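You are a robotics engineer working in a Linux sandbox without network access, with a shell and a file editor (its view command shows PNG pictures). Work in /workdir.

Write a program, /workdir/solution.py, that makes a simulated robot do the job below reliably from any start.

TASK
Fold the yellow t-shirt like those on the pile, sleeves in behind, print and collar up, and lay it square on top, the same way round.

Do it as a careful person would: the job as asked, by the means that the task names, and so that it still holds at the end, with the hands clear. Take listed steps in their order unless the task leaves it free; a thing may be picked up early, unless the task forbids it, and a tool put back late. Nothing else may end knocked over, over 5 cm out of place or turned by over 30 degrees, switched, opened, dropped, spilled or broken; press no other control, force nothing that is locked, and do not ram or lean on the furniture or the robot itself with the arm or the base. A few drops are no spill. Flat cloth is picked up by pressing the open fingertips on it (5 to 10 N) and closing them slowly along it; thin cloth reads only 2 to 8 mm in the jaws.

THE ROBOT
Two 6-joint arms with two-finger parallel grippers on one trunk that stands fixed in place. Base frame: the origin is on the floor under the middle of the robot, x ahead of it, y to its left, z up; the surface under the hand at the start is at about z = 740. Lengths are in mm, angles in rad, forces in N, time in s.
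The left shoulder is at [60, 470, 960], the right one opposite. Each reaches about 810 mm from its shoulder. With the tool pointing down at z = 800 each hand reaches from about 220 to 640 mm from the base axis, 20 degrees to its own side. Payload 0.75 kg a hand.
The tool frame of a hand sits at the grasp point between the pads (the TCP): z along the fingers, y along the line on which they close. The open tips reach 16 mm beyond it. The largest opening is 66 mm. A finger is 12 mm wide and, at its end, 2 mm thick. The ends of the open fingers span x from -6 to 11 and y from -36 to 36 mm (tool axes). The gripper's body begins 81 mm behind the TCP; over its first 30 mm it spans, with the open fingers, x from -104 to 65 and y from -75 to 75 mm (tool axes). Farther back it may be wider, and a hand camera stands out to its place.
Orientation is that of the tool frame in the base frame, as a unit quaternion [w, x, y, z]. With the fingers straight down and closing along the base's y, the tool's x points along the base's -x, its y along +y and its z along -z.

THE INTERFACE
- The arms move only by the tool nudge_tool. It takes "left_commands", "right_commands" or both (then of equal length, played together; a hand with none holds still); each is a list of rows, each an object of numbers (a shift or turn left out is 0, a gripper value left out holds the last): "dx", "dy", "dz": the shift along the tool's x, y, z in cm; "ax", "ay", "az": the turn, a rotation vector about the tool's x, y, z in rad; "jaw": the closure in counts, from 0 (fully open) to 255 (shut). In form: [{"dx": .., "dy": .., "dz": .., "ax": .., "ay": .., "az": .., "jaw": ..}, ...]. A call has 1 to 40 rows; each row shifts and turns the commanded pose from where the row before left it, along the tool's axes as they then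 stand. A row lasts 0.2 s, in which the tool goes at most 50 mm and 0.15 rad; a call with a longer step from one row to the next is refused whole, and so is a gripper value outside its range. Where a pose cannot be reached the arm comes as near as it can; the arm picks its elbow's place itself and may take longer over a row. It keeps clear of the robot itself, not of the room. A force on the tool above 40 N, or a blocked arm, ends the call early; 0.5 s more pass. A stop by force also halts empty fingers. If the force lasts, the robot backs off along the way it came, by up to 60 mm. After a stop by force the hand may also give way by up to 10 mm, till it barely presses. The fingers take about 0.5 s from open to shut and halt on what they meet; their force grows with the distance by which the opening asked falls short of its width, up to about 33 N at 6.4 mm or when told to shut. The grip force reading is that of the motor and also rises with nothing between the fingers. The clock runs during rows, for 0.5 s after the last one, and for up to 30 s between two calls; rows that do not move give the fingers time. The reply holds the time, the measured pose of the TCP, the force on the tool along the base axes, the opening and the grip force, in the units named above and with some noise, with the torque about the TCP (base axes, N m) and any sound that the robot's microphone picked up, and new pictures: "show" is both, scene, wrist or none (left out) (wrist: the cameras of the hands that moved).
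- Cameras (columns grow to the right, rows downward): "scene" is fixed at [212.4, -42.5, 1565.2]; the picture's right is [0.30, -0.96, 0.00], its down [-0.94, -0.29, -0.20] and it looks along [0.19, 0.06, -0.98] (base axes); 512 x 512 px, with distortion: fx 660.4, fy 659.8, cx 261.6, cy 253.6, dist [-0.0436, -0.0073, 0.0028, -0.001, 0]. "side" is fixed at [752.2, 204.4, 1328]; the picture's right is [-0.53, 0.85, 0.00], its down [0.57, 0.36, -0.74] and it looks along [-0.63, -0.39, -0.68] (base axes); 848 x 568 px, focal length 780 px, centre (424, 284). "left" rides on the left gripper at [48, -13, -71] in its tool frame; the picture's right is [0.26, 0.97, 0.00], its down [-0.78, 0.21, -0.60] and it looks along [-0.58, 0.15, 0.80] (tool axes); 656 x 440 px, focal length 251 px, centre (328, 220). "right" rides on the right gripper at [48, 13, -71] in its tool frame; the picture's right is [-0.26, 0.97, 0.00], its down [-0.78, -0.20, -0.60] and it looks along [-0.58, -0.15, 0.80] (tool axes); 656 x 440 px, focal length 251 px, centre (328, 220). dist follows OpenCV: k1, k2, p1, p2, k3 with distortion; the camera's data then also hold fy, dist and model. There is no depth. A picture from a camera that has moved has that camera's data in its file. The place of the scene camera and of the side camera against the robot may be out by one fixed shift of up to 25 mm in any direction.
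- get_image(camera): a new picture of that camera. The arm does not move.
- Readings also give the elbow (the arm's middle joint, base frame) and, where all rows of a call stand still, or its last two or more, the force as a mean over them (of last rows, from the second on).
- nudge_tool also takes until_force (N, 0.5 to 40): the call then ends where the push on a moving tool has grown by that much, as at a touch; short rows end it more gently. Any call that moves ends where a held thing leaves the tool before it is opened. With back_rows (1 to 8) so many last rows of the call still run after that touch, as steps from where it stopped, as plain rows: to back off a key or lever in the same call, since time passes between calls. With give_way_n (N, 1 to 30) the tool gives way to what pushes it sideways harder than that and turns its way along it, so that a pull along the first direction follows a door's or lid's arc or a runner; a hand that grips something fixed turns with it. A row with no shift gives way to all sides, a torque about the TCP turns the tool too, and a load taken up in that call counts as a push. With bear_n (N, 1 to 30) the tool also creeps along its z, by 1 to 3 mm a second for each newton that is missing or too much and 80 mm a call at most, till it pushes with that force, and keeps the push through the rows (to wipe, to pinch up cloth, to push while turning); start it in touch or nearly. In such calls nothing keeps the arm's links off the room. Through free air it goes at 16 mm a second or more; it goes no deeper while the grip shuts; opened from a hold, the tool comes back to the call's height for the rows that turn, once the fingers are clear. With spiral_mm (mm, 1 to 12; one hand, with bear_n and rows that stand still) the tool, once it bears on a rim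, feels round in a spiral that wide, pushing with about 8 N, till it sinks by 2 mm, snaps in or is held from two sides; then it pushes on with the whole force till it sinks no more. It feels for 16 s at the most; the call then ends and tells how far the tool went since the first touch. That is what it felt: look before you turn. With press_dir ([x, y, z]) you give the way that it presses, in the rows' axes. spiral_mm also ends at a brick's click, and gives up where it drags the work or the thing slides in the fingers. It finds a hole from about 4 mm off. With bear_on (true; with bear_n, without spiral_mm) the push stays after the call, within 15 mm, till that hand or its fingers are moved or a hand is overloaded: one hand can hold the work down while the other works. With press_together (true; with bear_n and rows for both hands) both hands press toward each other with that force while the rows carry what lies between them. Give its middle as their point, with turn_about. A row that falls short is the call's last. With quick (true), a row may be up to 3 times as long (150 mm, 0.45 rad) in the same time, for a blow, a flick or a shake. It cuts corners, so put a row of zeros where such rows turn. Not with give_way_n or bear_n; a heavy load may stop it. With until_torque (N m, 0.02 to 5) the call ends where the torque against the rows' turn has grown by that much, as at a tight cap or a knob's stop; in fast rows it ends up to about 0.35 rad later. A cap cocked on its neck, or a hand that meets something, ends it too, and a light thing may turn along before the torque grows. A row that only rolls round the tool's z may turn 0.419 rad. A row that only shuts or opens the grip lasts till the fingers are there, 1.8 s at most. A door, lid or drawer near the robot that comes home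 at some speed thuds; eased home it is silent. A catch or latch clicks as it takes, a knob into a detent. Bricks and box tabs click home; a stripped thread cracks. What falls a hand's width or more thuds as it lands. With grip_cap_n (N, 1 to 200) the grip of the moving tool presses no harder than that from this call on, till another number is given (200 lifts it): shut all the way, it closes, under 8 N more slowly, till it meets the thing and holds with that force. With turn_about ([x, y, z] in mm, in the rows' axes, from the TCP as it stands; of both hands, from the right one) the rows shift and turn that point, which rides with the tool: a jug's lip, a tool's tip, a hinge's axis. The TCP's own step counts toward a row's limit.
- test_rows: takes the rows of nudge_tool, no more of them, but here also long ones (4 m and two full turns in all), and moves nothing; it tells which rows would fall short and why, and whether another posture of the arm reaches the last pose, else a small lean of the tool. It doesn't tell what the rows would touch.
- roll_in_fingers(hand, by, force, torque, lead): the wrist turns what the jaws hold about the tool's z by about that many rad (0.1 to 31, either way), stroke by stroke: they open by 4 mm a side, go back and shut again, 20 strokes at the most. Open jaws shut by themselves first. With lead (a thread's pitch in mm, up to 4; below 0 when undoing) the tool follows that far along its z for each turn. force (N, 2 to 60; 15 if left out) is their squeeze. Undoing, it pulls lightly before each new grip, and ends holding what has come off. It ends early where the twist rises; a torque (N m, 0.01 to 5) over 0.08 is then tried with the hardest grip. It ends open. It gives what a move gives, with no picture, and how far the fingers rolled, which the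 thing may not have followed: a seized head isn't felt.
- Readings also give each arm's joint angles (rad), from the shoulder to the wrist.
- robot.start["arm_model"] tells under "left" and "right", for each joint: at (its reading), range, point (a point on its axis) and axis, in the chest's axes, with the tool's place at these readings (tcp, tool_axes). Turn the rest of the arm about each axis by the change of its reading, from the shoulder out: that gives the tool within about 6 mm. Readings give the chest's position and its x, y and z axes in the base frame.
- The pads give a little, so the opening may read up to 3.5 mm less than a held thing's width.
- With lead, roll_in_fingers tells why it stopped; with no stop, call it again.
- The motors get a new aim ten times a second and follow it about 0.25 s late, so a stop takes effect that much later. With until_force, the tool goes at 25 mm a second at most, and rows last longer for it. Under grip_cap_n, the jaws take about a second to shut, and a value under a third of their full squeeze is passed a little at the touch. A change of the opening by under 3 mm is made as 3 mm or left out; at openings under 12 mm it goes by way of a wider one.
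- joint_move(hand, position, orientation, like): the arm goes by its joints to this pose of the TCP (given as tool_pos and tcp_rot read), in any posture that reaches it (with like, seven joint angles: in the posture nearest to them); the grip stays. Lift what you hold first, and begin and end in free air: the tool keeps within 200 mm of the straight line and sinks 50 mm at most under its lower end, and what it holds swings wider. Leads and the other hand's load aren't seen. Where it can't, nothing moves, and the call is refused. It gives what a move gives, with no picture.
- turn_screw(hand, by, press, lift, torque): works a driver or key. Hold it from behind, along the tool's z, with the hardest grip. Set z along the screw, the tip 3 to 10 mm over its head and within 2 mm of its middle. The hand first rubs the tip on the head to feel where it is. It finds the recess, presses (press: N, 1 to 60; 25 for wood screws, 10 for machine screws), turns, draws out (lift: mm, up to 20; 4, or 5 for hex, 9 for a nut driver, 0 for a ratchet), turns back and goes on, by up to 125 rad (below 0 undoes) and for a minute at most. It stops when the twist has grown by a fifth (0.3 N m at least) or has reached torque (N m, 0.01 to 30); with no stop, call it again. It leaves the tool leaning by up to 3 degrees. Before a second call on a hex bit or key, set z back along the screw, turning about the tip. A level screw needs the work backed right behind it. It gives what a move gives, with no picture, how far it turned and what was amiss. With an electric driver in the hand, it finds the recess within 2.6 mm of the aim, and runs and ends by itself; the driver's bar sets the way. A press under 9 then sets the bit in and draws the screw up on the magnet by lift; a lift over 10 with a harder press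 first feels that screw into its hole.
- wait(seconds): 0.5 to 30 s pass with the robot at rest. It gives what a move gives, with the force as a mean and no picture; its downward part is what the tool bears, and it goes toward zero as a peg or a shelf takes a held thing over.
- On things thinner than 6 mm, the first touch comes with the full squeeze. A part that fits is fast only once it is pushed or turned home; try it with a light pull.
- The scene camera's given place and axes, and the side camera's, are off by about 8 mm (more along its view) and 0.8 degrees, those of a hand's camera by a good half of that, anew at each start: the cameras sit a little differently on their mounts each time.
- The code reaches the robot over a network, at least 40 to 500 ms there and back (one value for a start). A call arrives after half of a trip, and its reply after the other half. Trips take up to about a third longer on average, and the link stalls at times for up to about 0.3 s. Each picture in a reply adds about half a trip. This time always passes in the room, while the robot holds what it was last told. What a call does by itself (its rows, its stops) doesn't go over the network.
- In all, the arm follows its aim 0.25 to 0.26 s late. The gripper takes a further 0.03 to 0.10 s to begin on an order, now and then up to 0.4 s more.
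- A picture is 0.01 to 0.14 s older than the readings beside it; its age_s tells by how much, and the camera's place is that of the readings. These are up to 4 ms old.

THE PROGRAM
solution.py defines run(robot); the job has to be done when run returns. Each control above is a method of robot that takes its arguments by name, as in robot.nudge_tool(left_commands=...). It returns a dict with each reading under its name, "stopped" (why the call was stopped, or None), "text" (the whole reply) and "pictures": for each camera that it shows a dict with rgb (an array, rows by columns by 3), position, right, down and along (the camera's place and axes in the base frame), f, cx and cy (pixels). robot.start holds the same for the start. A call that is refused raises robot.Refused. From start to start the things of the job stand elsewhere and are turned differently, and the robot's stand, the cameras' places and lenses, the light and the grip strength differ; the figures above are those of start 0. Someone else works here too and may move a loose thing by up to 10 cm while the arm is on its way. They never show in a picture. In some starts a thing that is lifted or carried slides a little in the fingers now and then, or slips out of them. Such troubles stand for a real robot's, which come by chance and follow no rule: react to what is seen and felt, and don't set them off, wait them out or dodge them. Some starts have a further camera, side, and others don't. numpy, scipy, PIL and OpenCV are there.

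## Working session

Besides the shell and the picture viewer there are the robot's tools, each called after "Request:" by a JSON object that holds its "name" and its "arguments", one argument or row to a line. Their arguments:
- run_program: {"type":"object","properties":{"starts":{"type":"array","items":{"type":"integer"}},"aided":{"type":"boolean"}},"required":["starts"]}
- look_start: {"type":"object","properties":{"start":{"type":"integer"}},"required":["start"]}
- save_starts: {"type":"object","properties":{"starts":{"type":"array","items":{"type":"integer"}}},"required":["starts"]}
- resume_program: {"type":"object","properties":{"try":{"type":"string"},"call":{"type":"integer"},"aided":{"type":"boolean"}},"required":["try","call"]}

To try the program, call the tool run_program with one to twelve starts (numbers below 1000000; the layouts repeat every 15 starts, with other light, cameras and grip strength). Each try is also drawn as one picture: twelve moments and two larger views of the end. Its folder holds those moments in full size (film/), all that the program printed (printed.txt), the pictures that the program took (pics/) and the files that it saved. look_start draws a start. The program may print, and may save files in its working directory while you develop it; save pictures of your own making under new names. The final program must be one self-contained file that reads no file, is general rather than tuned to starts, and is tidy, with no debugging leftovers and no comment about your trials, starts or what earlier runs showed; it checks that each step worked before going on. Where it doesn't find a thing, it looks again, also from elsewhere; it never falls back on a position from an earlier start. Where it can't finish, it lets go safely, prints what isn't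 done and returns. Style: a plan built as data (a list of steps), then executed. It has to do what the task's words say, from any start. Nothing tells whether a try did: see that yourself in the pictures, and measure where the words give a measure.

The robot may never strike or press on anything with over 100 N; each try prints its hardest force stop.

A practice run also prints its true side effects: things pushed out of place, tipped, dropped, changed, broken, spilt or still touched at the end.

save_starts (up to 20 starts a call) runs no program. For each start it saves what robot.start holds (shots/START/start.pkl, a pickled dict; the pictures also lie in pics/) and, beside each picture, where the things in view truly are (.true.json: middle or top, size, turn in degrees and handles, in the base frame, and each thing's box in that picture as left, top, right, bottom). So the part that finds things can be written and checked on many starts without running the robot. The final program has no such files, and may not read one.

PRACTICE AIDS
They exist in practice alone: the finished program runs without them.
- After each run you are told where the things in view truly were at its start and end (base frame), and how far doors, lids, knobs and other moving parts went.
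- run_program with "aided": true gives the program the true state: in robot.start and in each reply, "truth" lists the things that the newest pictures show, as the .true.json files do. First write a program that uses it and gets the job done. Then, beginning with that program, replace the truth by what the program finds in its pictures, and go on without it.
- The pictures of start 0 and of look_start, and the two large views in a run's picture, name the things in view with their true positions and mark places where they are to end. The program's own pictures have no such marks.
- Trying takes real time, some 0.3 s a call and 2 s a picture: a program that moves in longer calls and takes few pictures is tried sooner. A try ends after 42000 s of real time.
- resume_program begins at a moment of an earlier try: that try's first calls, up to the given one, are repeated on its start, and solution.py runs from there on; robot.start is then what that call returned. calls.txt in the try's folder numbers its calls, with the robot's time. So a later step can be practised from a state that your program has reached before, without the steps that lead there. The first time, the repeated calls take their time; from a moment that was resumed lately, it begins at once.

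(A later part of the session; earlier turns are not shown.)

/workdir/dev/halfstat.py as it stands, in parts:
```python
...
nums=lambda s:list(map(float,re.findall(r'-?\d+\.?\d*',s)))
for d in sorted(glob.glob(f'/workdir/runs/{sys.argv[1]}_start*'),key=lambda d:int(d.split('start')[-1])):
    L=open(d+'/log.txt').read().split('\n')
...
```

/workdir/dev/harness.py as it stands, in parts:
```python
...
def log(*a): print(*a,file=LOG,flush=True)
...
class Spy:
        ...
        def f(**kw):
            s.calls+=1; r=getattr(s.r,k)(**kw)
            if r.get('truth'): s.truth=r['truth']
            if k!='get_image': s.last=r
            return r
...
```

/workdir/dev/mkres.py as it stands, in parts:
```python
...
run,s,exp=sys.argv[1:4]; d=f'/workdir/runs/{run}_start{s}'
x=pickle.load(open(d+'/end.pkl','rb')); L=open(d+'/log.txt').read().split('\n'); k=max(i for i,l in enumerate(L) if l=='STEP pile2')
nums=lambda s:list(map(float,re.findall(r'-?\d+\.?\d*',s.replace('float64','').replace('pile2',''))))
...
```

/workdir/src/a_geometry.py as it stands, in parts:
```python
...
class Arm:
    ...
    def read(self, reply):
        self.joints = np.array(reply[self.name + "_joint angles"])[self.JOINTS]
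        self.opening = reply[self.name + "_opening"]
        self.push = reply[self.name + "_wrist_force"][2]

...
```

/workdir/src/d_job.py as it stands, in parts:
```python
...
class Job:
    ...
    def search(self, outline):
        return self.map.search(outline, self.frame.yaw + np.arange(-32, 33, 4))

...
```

Request:
{"name": "run_program", "arguments": {
  "starts": [210,211,212,213,214,215,216,217,219,221,222,223],
  "aided": true
}}

```text
start 210: the program ran to its end; ended at 594 s after 361 calls; force stops 0; side effects: none; picture: runs/027_start210/film.png
truly, at the start (base frame, mm): yellow t-shirt middle [450.0, 47.0, 742.0], its own corners (two of the hem, then the upper outer ends) [[217.0, -118.0, 742.0], [220.0, 215.0, 742.0], [567.0, 298.0, 743.0], [563.0, -207.0, 743.0]], the middle of its top edge [653.0, 45.0, 742.0], 100% lying open; folded yellow t-shirt middle [393.0, -441.0, 792.0], turned -79.0 degrees; folded yellow t-shirt middle [405.0, -435.0, 771.0], turned -78.0 degrees; folded yellow t-shirt middle [398.0, -431.0, 750.0], turned -81.0 degrees
truly, at the end (base frame, mm): yellow t-shirt middle [381.0, -452.0, 816.0], its own corners (two of the hem, then the upper outer ends) [[465.0, -389.0, 816.0], [506.0, -505.0, 805.0], [401.0, -401.0, 831.0], [408.0, -496.0, 809.0]], the middle of its top edge [491.0, -419.0, 804.0], 29% lying open; folded yellow t-shirt middle [393.0, -434.0, 792.0], turned -82.0 degrees; folded yellow t-shirt middle [405.0, -432.0, 771.0], turned -80.0 degrees; folded yellow t-shirt middle [398.0, -431.0, 750.0], turned -81.0 degrees
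The shirt lies on the pile, print up, with no edge more than 21 mm off.

start 211: the program ran to its end; ended at 687 s after 382 calls; force stops 0; side effects: none; picture: runs/027_start211/film.png
truly, at the start (base frame, mm): yellow t-shirt middle [427.0, -38.0, 742.0], its own corners (two of the hem, then the upper outer ends) [[200.0, -210.0, 742.0], [192.0, 123.0, 742.0], [536.0, 217.0, 743.0], [548.0, -288.0, 743.0]], the middle of its top edge [630.0, -33.0, 742.0], 100% lying open; folded yellow t-shirt middle [373.0, -454.0, 792.0], turned -113.0 degrees; folded yellow t-shirt middle [380.0, -459.0, 771.0], turned -112.0 degrees; folded yellow t-shirt middle [376.0, -449.0, 750.0], turned -114.0 degrees
truly, at the end (base frame, mm): yellow t-shirt middle [358.0, -445.0, 815.0], its own corners (two of the hem, then the upper outer ends) [[450.0, -451.0, 809.0], [445.0, -498.0, 818.0], [398.0, -423.0, 820.0], [366.0, -488.0, 812.0]], the middle of its top edge [466.0, -483.0, 813.0], 29% lying open; folded yellow t-shirt middle [373.0, -454.0, 792.0], turned -113.0 degrees; folded yellow t-shirt middle [380.0, -459.0, 771.0], turned -112.0 degrees; folded yellow t-shirt middle [376.0, -449.0, 750.0], turned -114.0 degrees
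!! ['fold_side', 'grab', 'pinch'] stopped in row 3 (left hand): the held thing left the tool; the commanded pose is now the 
The shirt lies on the pile, print up, with no edge more than 14 mm off.

start 212: the program ran to its end; ended at 561 s after 358 calls; force stops 0; side effects: none; picture: runs/027_start212/film.png
truly, at the start (base frame, mm): yellow t-shirt middle [441.0, -33.0, 742.0], its own corners (two of the hem, then the upper outer ends) [[199.0, -184.0, 742.0], [221.0, 148.0, 742.0], [573.0, 210.0, 743.0], [539.0, -293.0, 743.0]], the middle of its top edge [643.0, -47.0, 742.0], 100% lying open; folded yellow t-shirt middle [368.0, -488.0, 792.0], turned -88.0 degrees; folded yellow t-shirt middle [381.0, -487.0, 771.0], turned -87.0 degrees; folded yellow t-shirt middle [373.0, -484.0, 750.0], turned -89.0 degrees
truly, at the end (base frame, mm): yellow t-shirt middle [360.0, -487.0, 816.0], its own corners (two of the hem, then the upper outer ends) [[470.0, -431.0, 810.0], [447.0, -558.0, 807.0], [388.0, -456.0, 828.0], [378.0, -536.0, 813.0]], the middle of its top edge [463.0, -471.0, 804.0], 29% lying open; folded yellow t-shirt middle [368.0, -488.0, 792.0], turned -88.0 degrees; folded yellow t-shirt middle [381.0, -487.0, 771.0], turned -87.0 degrees; folded yellow t-shirt middle [373.0, -484.0, 750.0], turned -89.0 degrees
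The shirt lies on the pile, print up, with no edge more than 12 mm off.

start 213: the program crashed; ended at 403 s after 294 calls; force stops 0; side effects: none; picture: runs/027_start213/film.png
truly, at the start (base frame, mm): yellow t-shirt middle [462.0, 153.0, 742.0], its own corners (two of the hem, then the upper outer ends) [[279.0, -65.0, 742.0], [196.0, 257.0, 742.0], [511.0, 426.0, 743.0], [636.0, -63.0, 743.0]], the middle of its top edge [658.0, 204.0, 742.0], 100% lying open; folded yellow t-shirt middle [412.0, -341.0, 792.0], turned -100.0 degrees; folded yellow t-shirt middle [421.0, -351.0, 771.0], turned -99.0 degrees; folded yellow t-shirt middle [416.0, -345.0, 750.0], turned -101.0 degrees
truly, at the end (base frame, mm): yellow t-shirt middle [394.0, -348.0, 817.0], its own corners (two of the hem, then the upper outer ends) [[511.0, -319.0, 813.0], [482.0, -396.0, 807.0], [428.0, -325.0, 836.0], [406.0, -388.0, 812.0]], the middle of its top edge [504.0, -367.0, 812.0], 27% lying open; folded yellow t-shirt middle [412.0, -341.0, 792.0], turned -100.0 degrees; folded yellow t-shirt middle [421.0, -351.0, 771.0], turned -99.0 degrees; folded yellow t-shirt middle [416.0, -345.0, 750.0], turned -101.0 degrees
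Traceback (most recent call last):
  File "solution.py", line 1239, in attempt
    try: ok=_attempt(job,step)
            ~~~~~~~~^^^^^^^^^^
  File "solution.py", line 1150, in attempt
    step.act(job, *step.args)
    ~~~~~~~~^^^^^^^^^^^^^^^^^
  File "solution.py", line 1290, in smooth
    box,top,_=self.pile; W=box.frame.world; a,b=v['z']
                                                ~^^^^^
KeyError: 'z'

During handling of the above exception, another exception occurred:

Traceback (most recent call last):
  File "solution.py", line 1279, in run
    k=layout(robot); V.update(VARIANTS.get(k,{})); log(k,V); setup(V); _run(Spy(robot))
                                                                       ~~~~^^^^^^^^^^^^
  File "solution.py", line 1162, in run
    if attempt(job, PLAN[index]):
       ~~~~~~~^^^^^^^^^^^^^^^^^^
  File "solution.py", line 1244, in attempt
    if 'after' in globals(): after(job)
                             ~~~~~^^^^^
  File "solution.py", line 1295, in after
    box,top,_=j.pile; W=box.frame.world; a,b=V['z']
                                             ~^^^^^
KeyError: 'z'

start 214: the program ran to its end; ended at 541 s after 380 calls; force stops 0; side effects: none; picture: runs/027_start214/film.png
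truly, at the start (base frame, mm): yellow t-shirt middle [470.0, 106.0, 742.0], its own corners (two of the hem, then the upper outer ends) [[233.0, -53.0, 742.0], [244.0, 280.0, 742.0], [593.0, 354.0, 743.0], [576.0, -150.0, 743.0]], the middle of its top edge [673.0, 99.0, 742.0], 100% lying open; folded yellow t-shirt middle [351.0, -304.0, 792.0], turned -88.0 degrees; folded yellow t-shirt middle [364.0, -303.0, 771.0], turned -87.0 degrees; folded yellow t-shirt middle [357.0, -300.0, 750.0], turned -89.0 degrees
truly, at the end (base frame, mm): yellow t-shirt middle [337.0, -317.0, 815.0], its own corners (two of the hem, then the upper outer ends) [[444.0, -280.0, 812.0], [429.0, -378.0, 810.0], [369.0, -284.0, 823.0], [356.0, -358.0, 817.0]], the middle of its top edge [452.0, -311.0, 804.0], 29% lying open; folded yellow t-shirt middle [351.0, -304.0, 792.0], turned -88.0 degrees; folded yellow t-shirt middle [364.0, -303.0, 771.0], turned -87.0 degrees; folded yellow t-shirt middle [357.0, -300.0, 750.0], turned -89.0 degrees
differs 2
The shirt lies on the pile, print up, with no edge more than 15 mm off.

start 215: the program ran to its end; ended at 649 s after 364 calls; force stops 0; side effects: none; picture: runs/027_start215/film.png
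truly, at the start (base frame, mm): yellow t-shirt middle [414.0, -38.0, 742.0], its own corners (two of the hem, then the upper outer ends) [[180.0, -201.0, 742.0], [185.0, 132.0, 742.0], [533.0, 212.0, 743.0], [525.0, -292.0, 743.0]], the middle of its top edge [617.0, -42.0, 742.0], 100% lying open; folded yellow t-shirt middle [323.0, -476.0, 792.0], turned -89.0 degrees; folded yellow t-shirt middle [336.0, -476.0, 771.0], turned -88.0 degrees; folded yellow t-shirt middle [328.0, -472.0, 750.0], turned -90.0 degrees
truly, at the end (base frame, mm): yellow t-shirt middle [307.0, -487.0, 815.0], its own corners (two of the hem, then the upper outer ends) [[412.0, -423.0, 806.0], [397.0, -565.0, 804.0], [338.0, -451.0, 818.0], [338.0, -518.0, 816.0]], the middle of its top edge [418.0, -488.0, 804.0], 29% lying open; folded yellow t-shirt middle [323.0, -476.0, 792.0], turned -89.0 degrees; folded yellow t-shirt middle [336.0, -476.0, 771.0], turned -88.0 degrees; folded yellow t-shirt middle [328.0, -472.0, 750.0], turned -90.0 degrees
The shirt lies on the pile, print up, with no edge more than 26 mm off.

start 216: the program ran to its end; ended at 499 s after 360 calls; force stops 0; side effects: none; picture: runs/027_start216/film.png
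truly, at the start (base frame, mm): yellow t-shirt middle [427.0, -68.0, 742.0], its own corners (two of the hem, then the upper outer ends) [[196.0, -235.0, 742.0], [195.0, 98.0, 742.0], [542.0, 184.0, 743.0], [542.0, -320.0, 743.0]], the middle of its top edge [630.0, -68.0, 742.0], 100% lying open; folded yellow t-shirt middle [437.0, -528.0, 792.0], turned -115.0 degrees; folded yellow t-shirt middle [443.0, -531.0, 771.0], turned -114.0 degrees; folded yellow t-shirt middle [440.0, -522.0, 750.0], turned -117.0 degrees
truly, at the end (base frame, mm): yellow t-shirt middle [385.0, -521.0, 815.0], its own corners (two of the hem, then the upper outer ends) [[524.0, -528.0, 810.0], [477.0, -646.0, 809.0], [417.0, -515.0, 824.0], [410.0, -554.0, 807.0]], the middle of its top edge [400.0, -574.0, 843.0], 27% lying open; folded yellow t-shirt middle [437.0, -528.0, 792.0], turned -115.0 degrees; folded yellow t-shirt middle [443.0, -531.0, 771.0], turned -114.0 degrees; folded yellow t-shirt middle [440.0, -522.0, 750.0], turned -117.0 degrees
The shirt lies on the pile, print up, with no edge more than 27 mm off.

start 217: the program ran to its end; ended at 518 s after 357 calls; force stops 0; side effects: none; picture: runs/027_start217/film.png
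truly, at the start (base frame, mm): yellow t-shirt middle [436.0, 70.0, 742.0], its own corners (two of the hem, then the upper outer ends) [[205.0, -97.0, 742.0], [204.0, 236.0, 742.0], [550.0, 323.0, 743.0], [552.0, -182.0, 743.0]], the middle of its top edge [639.0, 71.0, 742.0], 100% lying open; folded yellow t-shirt middle [334.0, -373.0, 792.0], turned -111.0 degrees; folded yellow t-shirt middle [342.0, -379.0, 771.0], turned -110.0 degrees; folded yellow t-shirt middle [338.0, -370.0, 750.0], turned -113.0 degrees
truly, at the end (base frame, mm): yellow t-shirt middle [319.0, -378.0, 813.0], its own corners (two of the hem, then the upper outer ends) [[456.0, -337.0, 811.0], [372.0, -500.0, 750.0], [334.0, -347.0, 817.0], [317.0, -424.0, 812.0]], the middle of its top edge [424.0, -411.0, 804.0], 30% lying open; folded yellow t-shirt middle [334.0, -373.0, 792.0], turned -111.0 degrees; folded yellow t-shirt middle [342.0, -379.0, 771.0], turned -110.0 degrees; folded yellow t-shirt middle [338.0, -370.0, 750.0], turned -113.0 degrees
The shirt lies on the pile, print up, with no edge more than 15 mm off.

start 219: the program ran to its end; ended at 529 s after 365 calls; force stops 0; side effects: none; picture: runs/027_start219/film.png
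truly, at the start (base frame, mm): yellow t-shirt middle [429.0, 23.0, 742.0], its own corners (two of the hem, then the upper outer ends) [[181.0, -117.0, 742.0], [217.0, 214.0, 742.0], [569.0, 261.0, 742.0], [515.0, -240.0, 743.0]], the middle of its top edge [631.0, 1.0, 742.0], 100% lying open; folded yellow t-shirt middle [339.0, -400.0, 792.0], turned -69.0 degrees; folded yellow t-shirt middle [350.0, -401.0, 771.0], turned -68.0 degrees; folded yellow t-shirt middle [342.0, -396.0, 750.0], turned -70.0 degrees
truly, at the end (base frame, mm): yellow t-shirt middle [323.0, -408.0, 816.0], its own corners (two of the hem, then the upper outer ends) [[391.0, -336.0, 812.0], [431.0, -406.0, 809.0], [342.0, -358.0, 828.0], [359.0, -438.0, 820.0]], the middle of its top edge [434.0, -365.0, 804.0], 29% lying open; folded yellow t-shirt middle [339.0, -400.0, 792.0], turned -69.0 degrees; folded yellow t-shirt middle [350.0, -401.0, 771.0], turned -68.0 degrees; folded yellow t-shirt middle [342.0, -396.0, 750.0], turned -70.0 degrees
The shirt lies on the pile, print up, with no edge more than 25 mm off.

start 221: the program ran to its end; ended at 538 s after 365 calls; force stops 0; side effects: none; picture: runs/027_start221/film.png
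truly, at the start (base frame, mm): yellow t-shirt middle [459.0, 93.0, 742.0], its own corners (two of the hem, then the upper outer ends) [[229.0, -75.0, 742.0], [227.0, 258.0, 742.0], [572.0, 346.0, 743.0], [576.0, -159.0, 743.0]], the middle of its top edge [662.0, 94.0, 742.0], 100% lying open; folded yellow t-shirt middle [421.0, -396.0, 792.0], turned -105.0 degrees; folded yellow t-shirt middle [430.0, -405.0, 771.0], turned -103.0 degrees; folded yellow t-shirt middle [425.0, -396.0, 750.0], turned -106.0 degrees
truly, at the end (base frame, mm): yellow t-shirt middle [374.0, -392.0, 814.0], its own corners (two of the hem, then the upper outer ends) [[530.0, -376.0, 812.0], [482.0, -489.0, 821.0], [398.0, -405.0, 818.0], [416.0, -429.0, 808.0]], the middle of its top edge [448.0, -443.0, 816.0], 29% lying open; folded yellow t-shirt middle [421.0, -396.0, 792.0], turned -105.0 degrees; folded yellow t-shirt middle [430.0, -405.0, 771.0], turned -103.0 degrees; folded yellow t-shirt middle [425.0, -396.0, 750.0], turned -106.0 degrees
The shirt lies on the pile, print up, with no edge more than 29 mm off.

start 222: the program ran to its end; ended at 501 s after 355 calls; force stops 0; side effects: none; picture: runs/027_start222/film.png
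truly, at the start (base frame, mm): yellow t-shirt middle [437.0, 91.0, 742.0], its own corners (two of the hem, then the upper outer ends) [[192.0, -55.0, 742.0], [222.0, 277.0, 742.0], [574.0, 331.0, 743.0], [525.0, -169.0, 742.0]], the middle of its top edge [639.0, 72.0, 742.0], 100% lying open; folded yellow t-shirt middle [352.0, -350.0, 792.0], turned -84.0 degrees; folded yellow t-shirt middle [365.0, -345.0, 771.0], turned -83.0 degrees; folded yellow t-shirt middle [358.0, -342.0, 750.0], turned -86.0 degrees
truly, at the end (base frame, mm): yellow t-shirt middle [336.0, -360.0, 816.0], its own corners (two of the hem, then the upper outer ends) [[433.0, -282.0, 811.0], [437.0, -395.0, 806.0], [356.0, -318.0, 827.0], [363.0, -397.0, 816.0]], the middle of its top edge [448.0, -333.0, 804.0], 28% lying open; folded yellow t-shirt middle [352.0, -350.0, 792.0], turned -84.0 degrees; folded yellow t-shirt middle [365.0, -345.0, 771.0], turned -83.0 degrees; folded yellow t-shirt middle [358.0, -342.0, 750.0], turned -86.0 degrees
The shirt lies on the pile, print up, with no edge more than 21 mm off.

start 223: the program ran to its end; ended at 541 s after 360 calls; force stops 0; side effects: none; picture: runs/027_start223/film.png
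truly, at the start (base frame, mm): yellow t-shirt middle [431.0, 71.0, 742.0], its own corners (two of the hem, then the upper outer ends) [[184.0, -71.0, 742.0], [217.0, 260.0, 742.0], [571.0, 311.0, 743.0], [520.0, -191.0, 743.0]], the middle of its top edge [633.0, 51.0, 742.0], 100% lying open; folded yellow t-shirt middle [359.0, -326.0, 792.0], turned -75.0 degrees; folded yellow t-shirt middle [371.0, -323.0, 771.0], turned -74.0 degrees; folded yellow t-shirt middle [364.0, -318.0, 750.0], turned -77.0 degrees
truly, at the end (base frame, mm): yellow t-shirt middle [347.0, -332.0, 814.0], its own corners (two of the hem, then the upper outer ends) [[430.0, -241.0, 809.0], [456.0, -348.0, 807.0], [365.0, -289.0, 824.0], [379.0, -366.0, 813.0]], the middle of its top edge [454.0, -287.0, 804.0], 29% lying open; folded yellow t-shirt middle [359.0, -326.0, 792.0], turned -75.0 degrees; folded yellow t-shirt middle [371.0, -323.0, 771.0], turned -74.0 degrees; folded yellow t-shirt middle [364.0, -318.0, 750.0], turned -77.0 degrees
The shirt lies on the pile, print up, with no edge more than 20 mm off.
```

```bash
cd /workdir && cat > dev/fin.py <<'E'
"""fin.py run tags: truth in the pile's frame"""
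import re,sys,glob
for d in sorted(glob.glob(f'/workdir/runs/{sys.argv[1]}_start*'),key=lambda d:int(d.split('start')[-1])):
    L=open(d+'/log.txt').read().split('\n'); o=[]
    for t in sys.argv[2].split(','):
        l=[l for l in L if l.startswith(f'TRUTH {t} ')]
        if l: l=l[-1]; P=eval(l[l.index('} [[')+2:]); f=lambda p:'%d,%d,%d'%tuple(p); o.append(f"{t} {re.search(r'top_z.: (\d+)',l)[1]} h {f(P[0])} {f(P[1])} n {f(P[4])}")
    print(d.split('start')[-1],' | '.join(o))
E
python3 dev/fin.py 027 half,end,neat; python3 dev/sheet.py 027 end,neat,end2 6 262 210 211 212 214 215 216; cp tmp/m.png tmp/m1.png; python3 dev/sheet.py 027 end,neat,end2 6 262 217 219 221 222 223 213
```

```text
210 half 784 h 199,-9,744 198,21,743 n 211,1,742 | end 865 h 198,36,817 213,-82,806 n 220,1,805 | neat 839 h 197,36,817 214,-83,807 n 215,3,804
211 half 777 h 190,-26,745 189,15,743 n 208,-2,742 | end 854 h 176,22,808 190,-19,819 n 199,2,809 | neat 838 h 176,22,808 190,-20,820 n 201,-1,813
212 half 783 h 207,-8,745 173,91,754 n 206,-1,742 | end 847 h 213,50,808 186,-73,808 n 203,10,804 | neat 839 h 213,50,809 186,-73,808 n 204,10,804
213 half 781 h 205,-33,747 188,25,746 n 202,-9,742 | end 852 h 205,29,813 186,-51,807 n 204,-19,812 | neat 852 h 205,29,813 186,-51,807 n 204,-19,812
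214 half 780 h 205,-10,745 180,77,752 n 206,-3,742 | end 853 h 203,16,812 182,-78,813 n 208,-18,804 | neat 838 h 202,16,812 182,-77,813 n 207,-15,804
215 half 784 h 207,-12,746 170,79,752 n 214,-9,742 | end 852 h 204,45,808 188,-68,803 n 216,7,804 | neat 841 h 204,44,809 178,-93,804 n 195,-20,804
216 half 784 h 188,-18,744 179,57,755 n 210,-1,742 | end 846 h 196,35,808 202,-66,811 n 214,-22,828 | neat 864 h 194,35,810 199,-69,815 n 97,-53,844
217 half 776 h 203,-16,744 193,36,746 n 210,-6,742 | end 857 h 213,64,810 191,-107,753 n 202,-12,804 | neat 838 h 212,67,812 190,-109,751 n 191,-23,804
219 half 786 h 186,-14,746 189,10,748 n 209,-6,742 | end 855 h 173,34,812 185,-41,810 n 199,-10,804 | neat 837 h 173,35,812 185,-41,811 n 199,-7,804
221 half 783 h 207,-26,745 180,59,751 n 203,-8,742 | end 869 h 207,32,809 188,-80,812 n 199,-5,804 | neat 854 h 204,35,814 183,-83,822 n 138,-46,818
222 half 783 h 215,-24,745 198,43,750 n 208,-5,742 | end 842 h 201,52,810 189,-58,808 n 208,0,804 | neat 836 h 201,53,811 189,-58,808 n 207,1,804
223 half 784 h 215,-13,748 184,60,746 n 210,6,742 | end 859 h 207,53,814 204,-42,808 n 217,0,804 | neat 835 h 205,57,812 205,-43,808 n 213,8,804
```

View /workdir/tmp/m1.png

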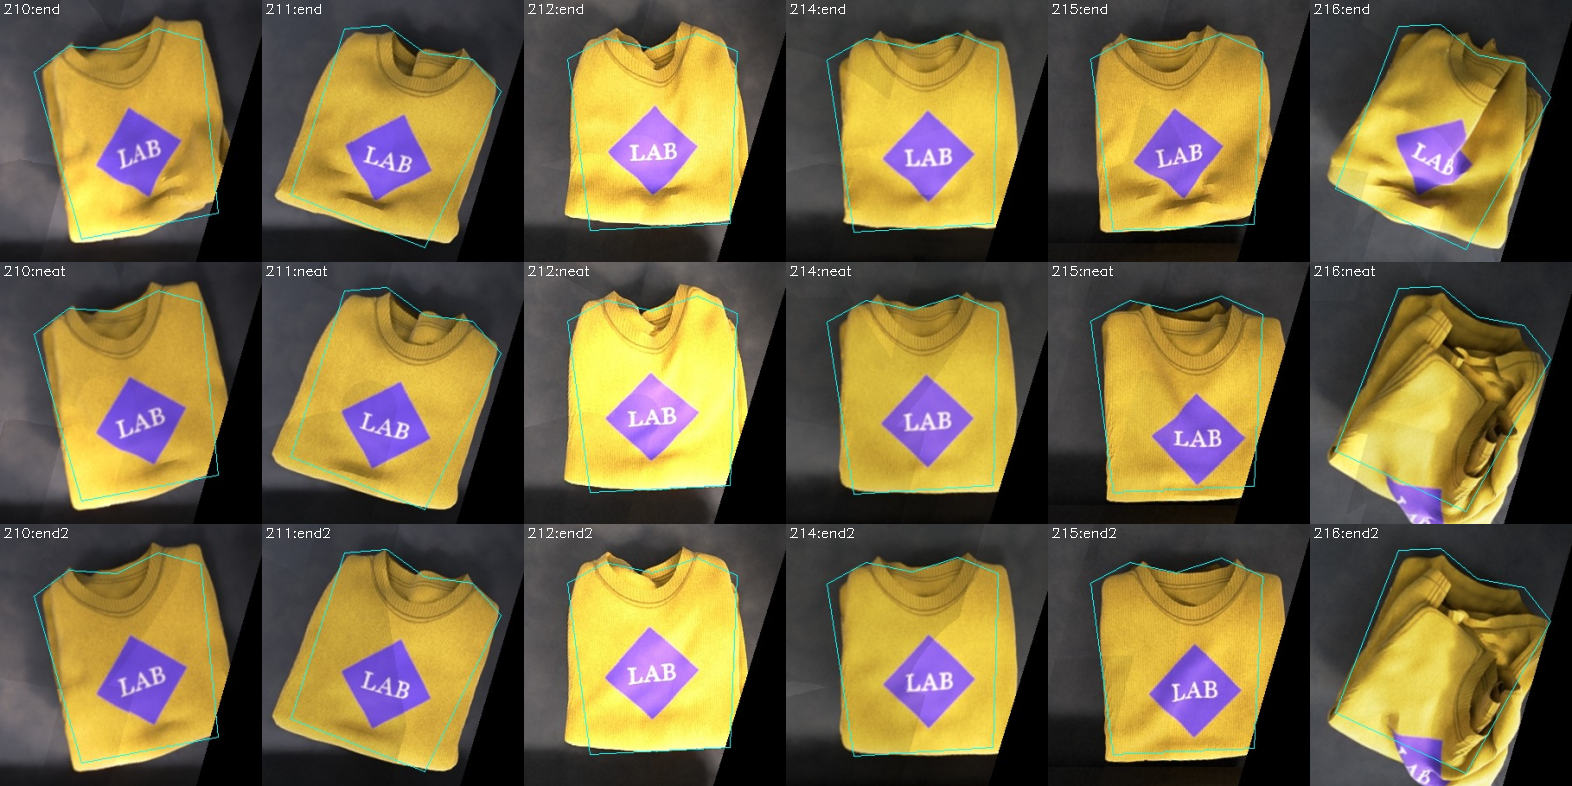

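View /workdir/tmp/m.png

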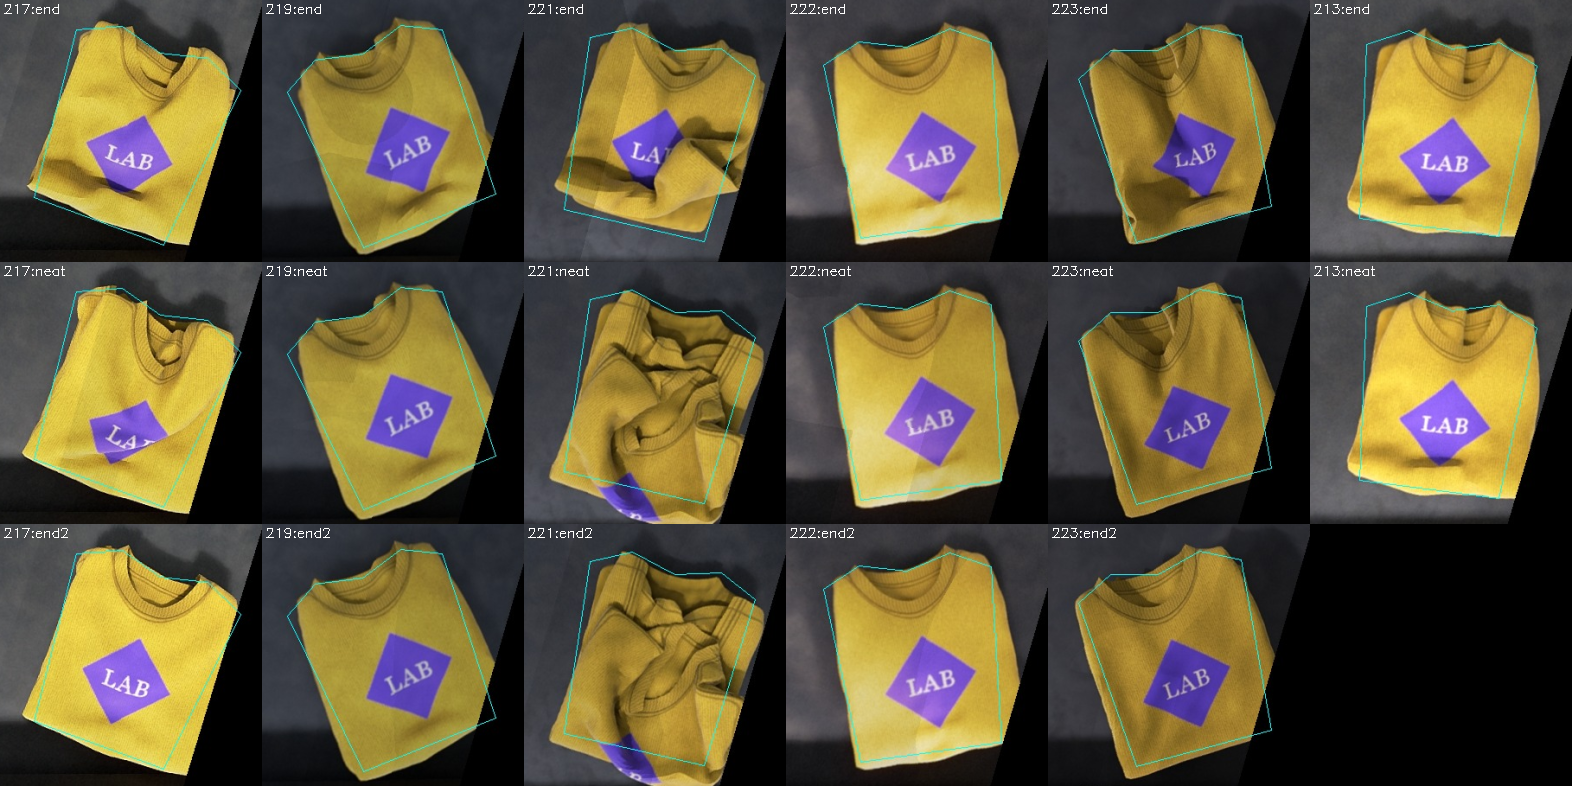

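```bash
cd /workdir; ls; wc -l src/*.py dev/*.py | tail -80; cat mk.sh
```

```text
dev
mk.sh
pics
runs
shots
solution.py
src
src_v1
start0
tmp
   248 src/a_geometry.py
   243 src/b_vision.py
   267 src/c_body.py
   417 src/d_job.py
     6 dev/cal.py
    51 dev/common.py
    10 dev/dumped.py
    28 dev/e1.py
    93 dev/e10.py
   108 dev/e11.py
   109 dev/e12.py
    28 dev/e13.py
    33 dev/e2.py
    36 dev/e3.py
    35 dev/e4.py
    33 dev/e5.py
    39 dev/e6.py
    58 dev/e7.py
    22 dev/e8.py
    20 dev/e9.py
    55 dev/fake.py
    51 dev/fe.py
    28 dev/fem.py
    15 dev/fem2.py
     8 dev/fin.py
    48 dev/fit1.py
    26 dev/fit2.py
    36 dev/fit3.py
    25 dev/fit4.py
    16 dev/halfstat.py
    59 dev/harness.py
    18 dev/k1.py
    15 dev/k2.py
    96 dev/lib0.py
   121 dev/lib1.py
    28 dev/mkres.py
    13 dev/mont.py
    10 dev/near.py
    52 dev/over.py
    14 dev/row.py
    19 dev/sheet.py
    25 dev/util.py
    17 dev/v16.py
    17 dev/v18.py
    11 dev/v27.py
    22 dev/x1.py
    32 dev/x2.py
  2761 total
#!/bin/sh
cd /workdir
if [ $# -eq 0 ]; then cat src/a_geometry.py src/b_vision.py src/c_body.py src/d_job.py > solution.py
else cat src/a_geometry.py src/b_vision.py src/c_body.py src/d_job.py dev/harness.py dev/over.py "$@" > solution.py; fi
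```

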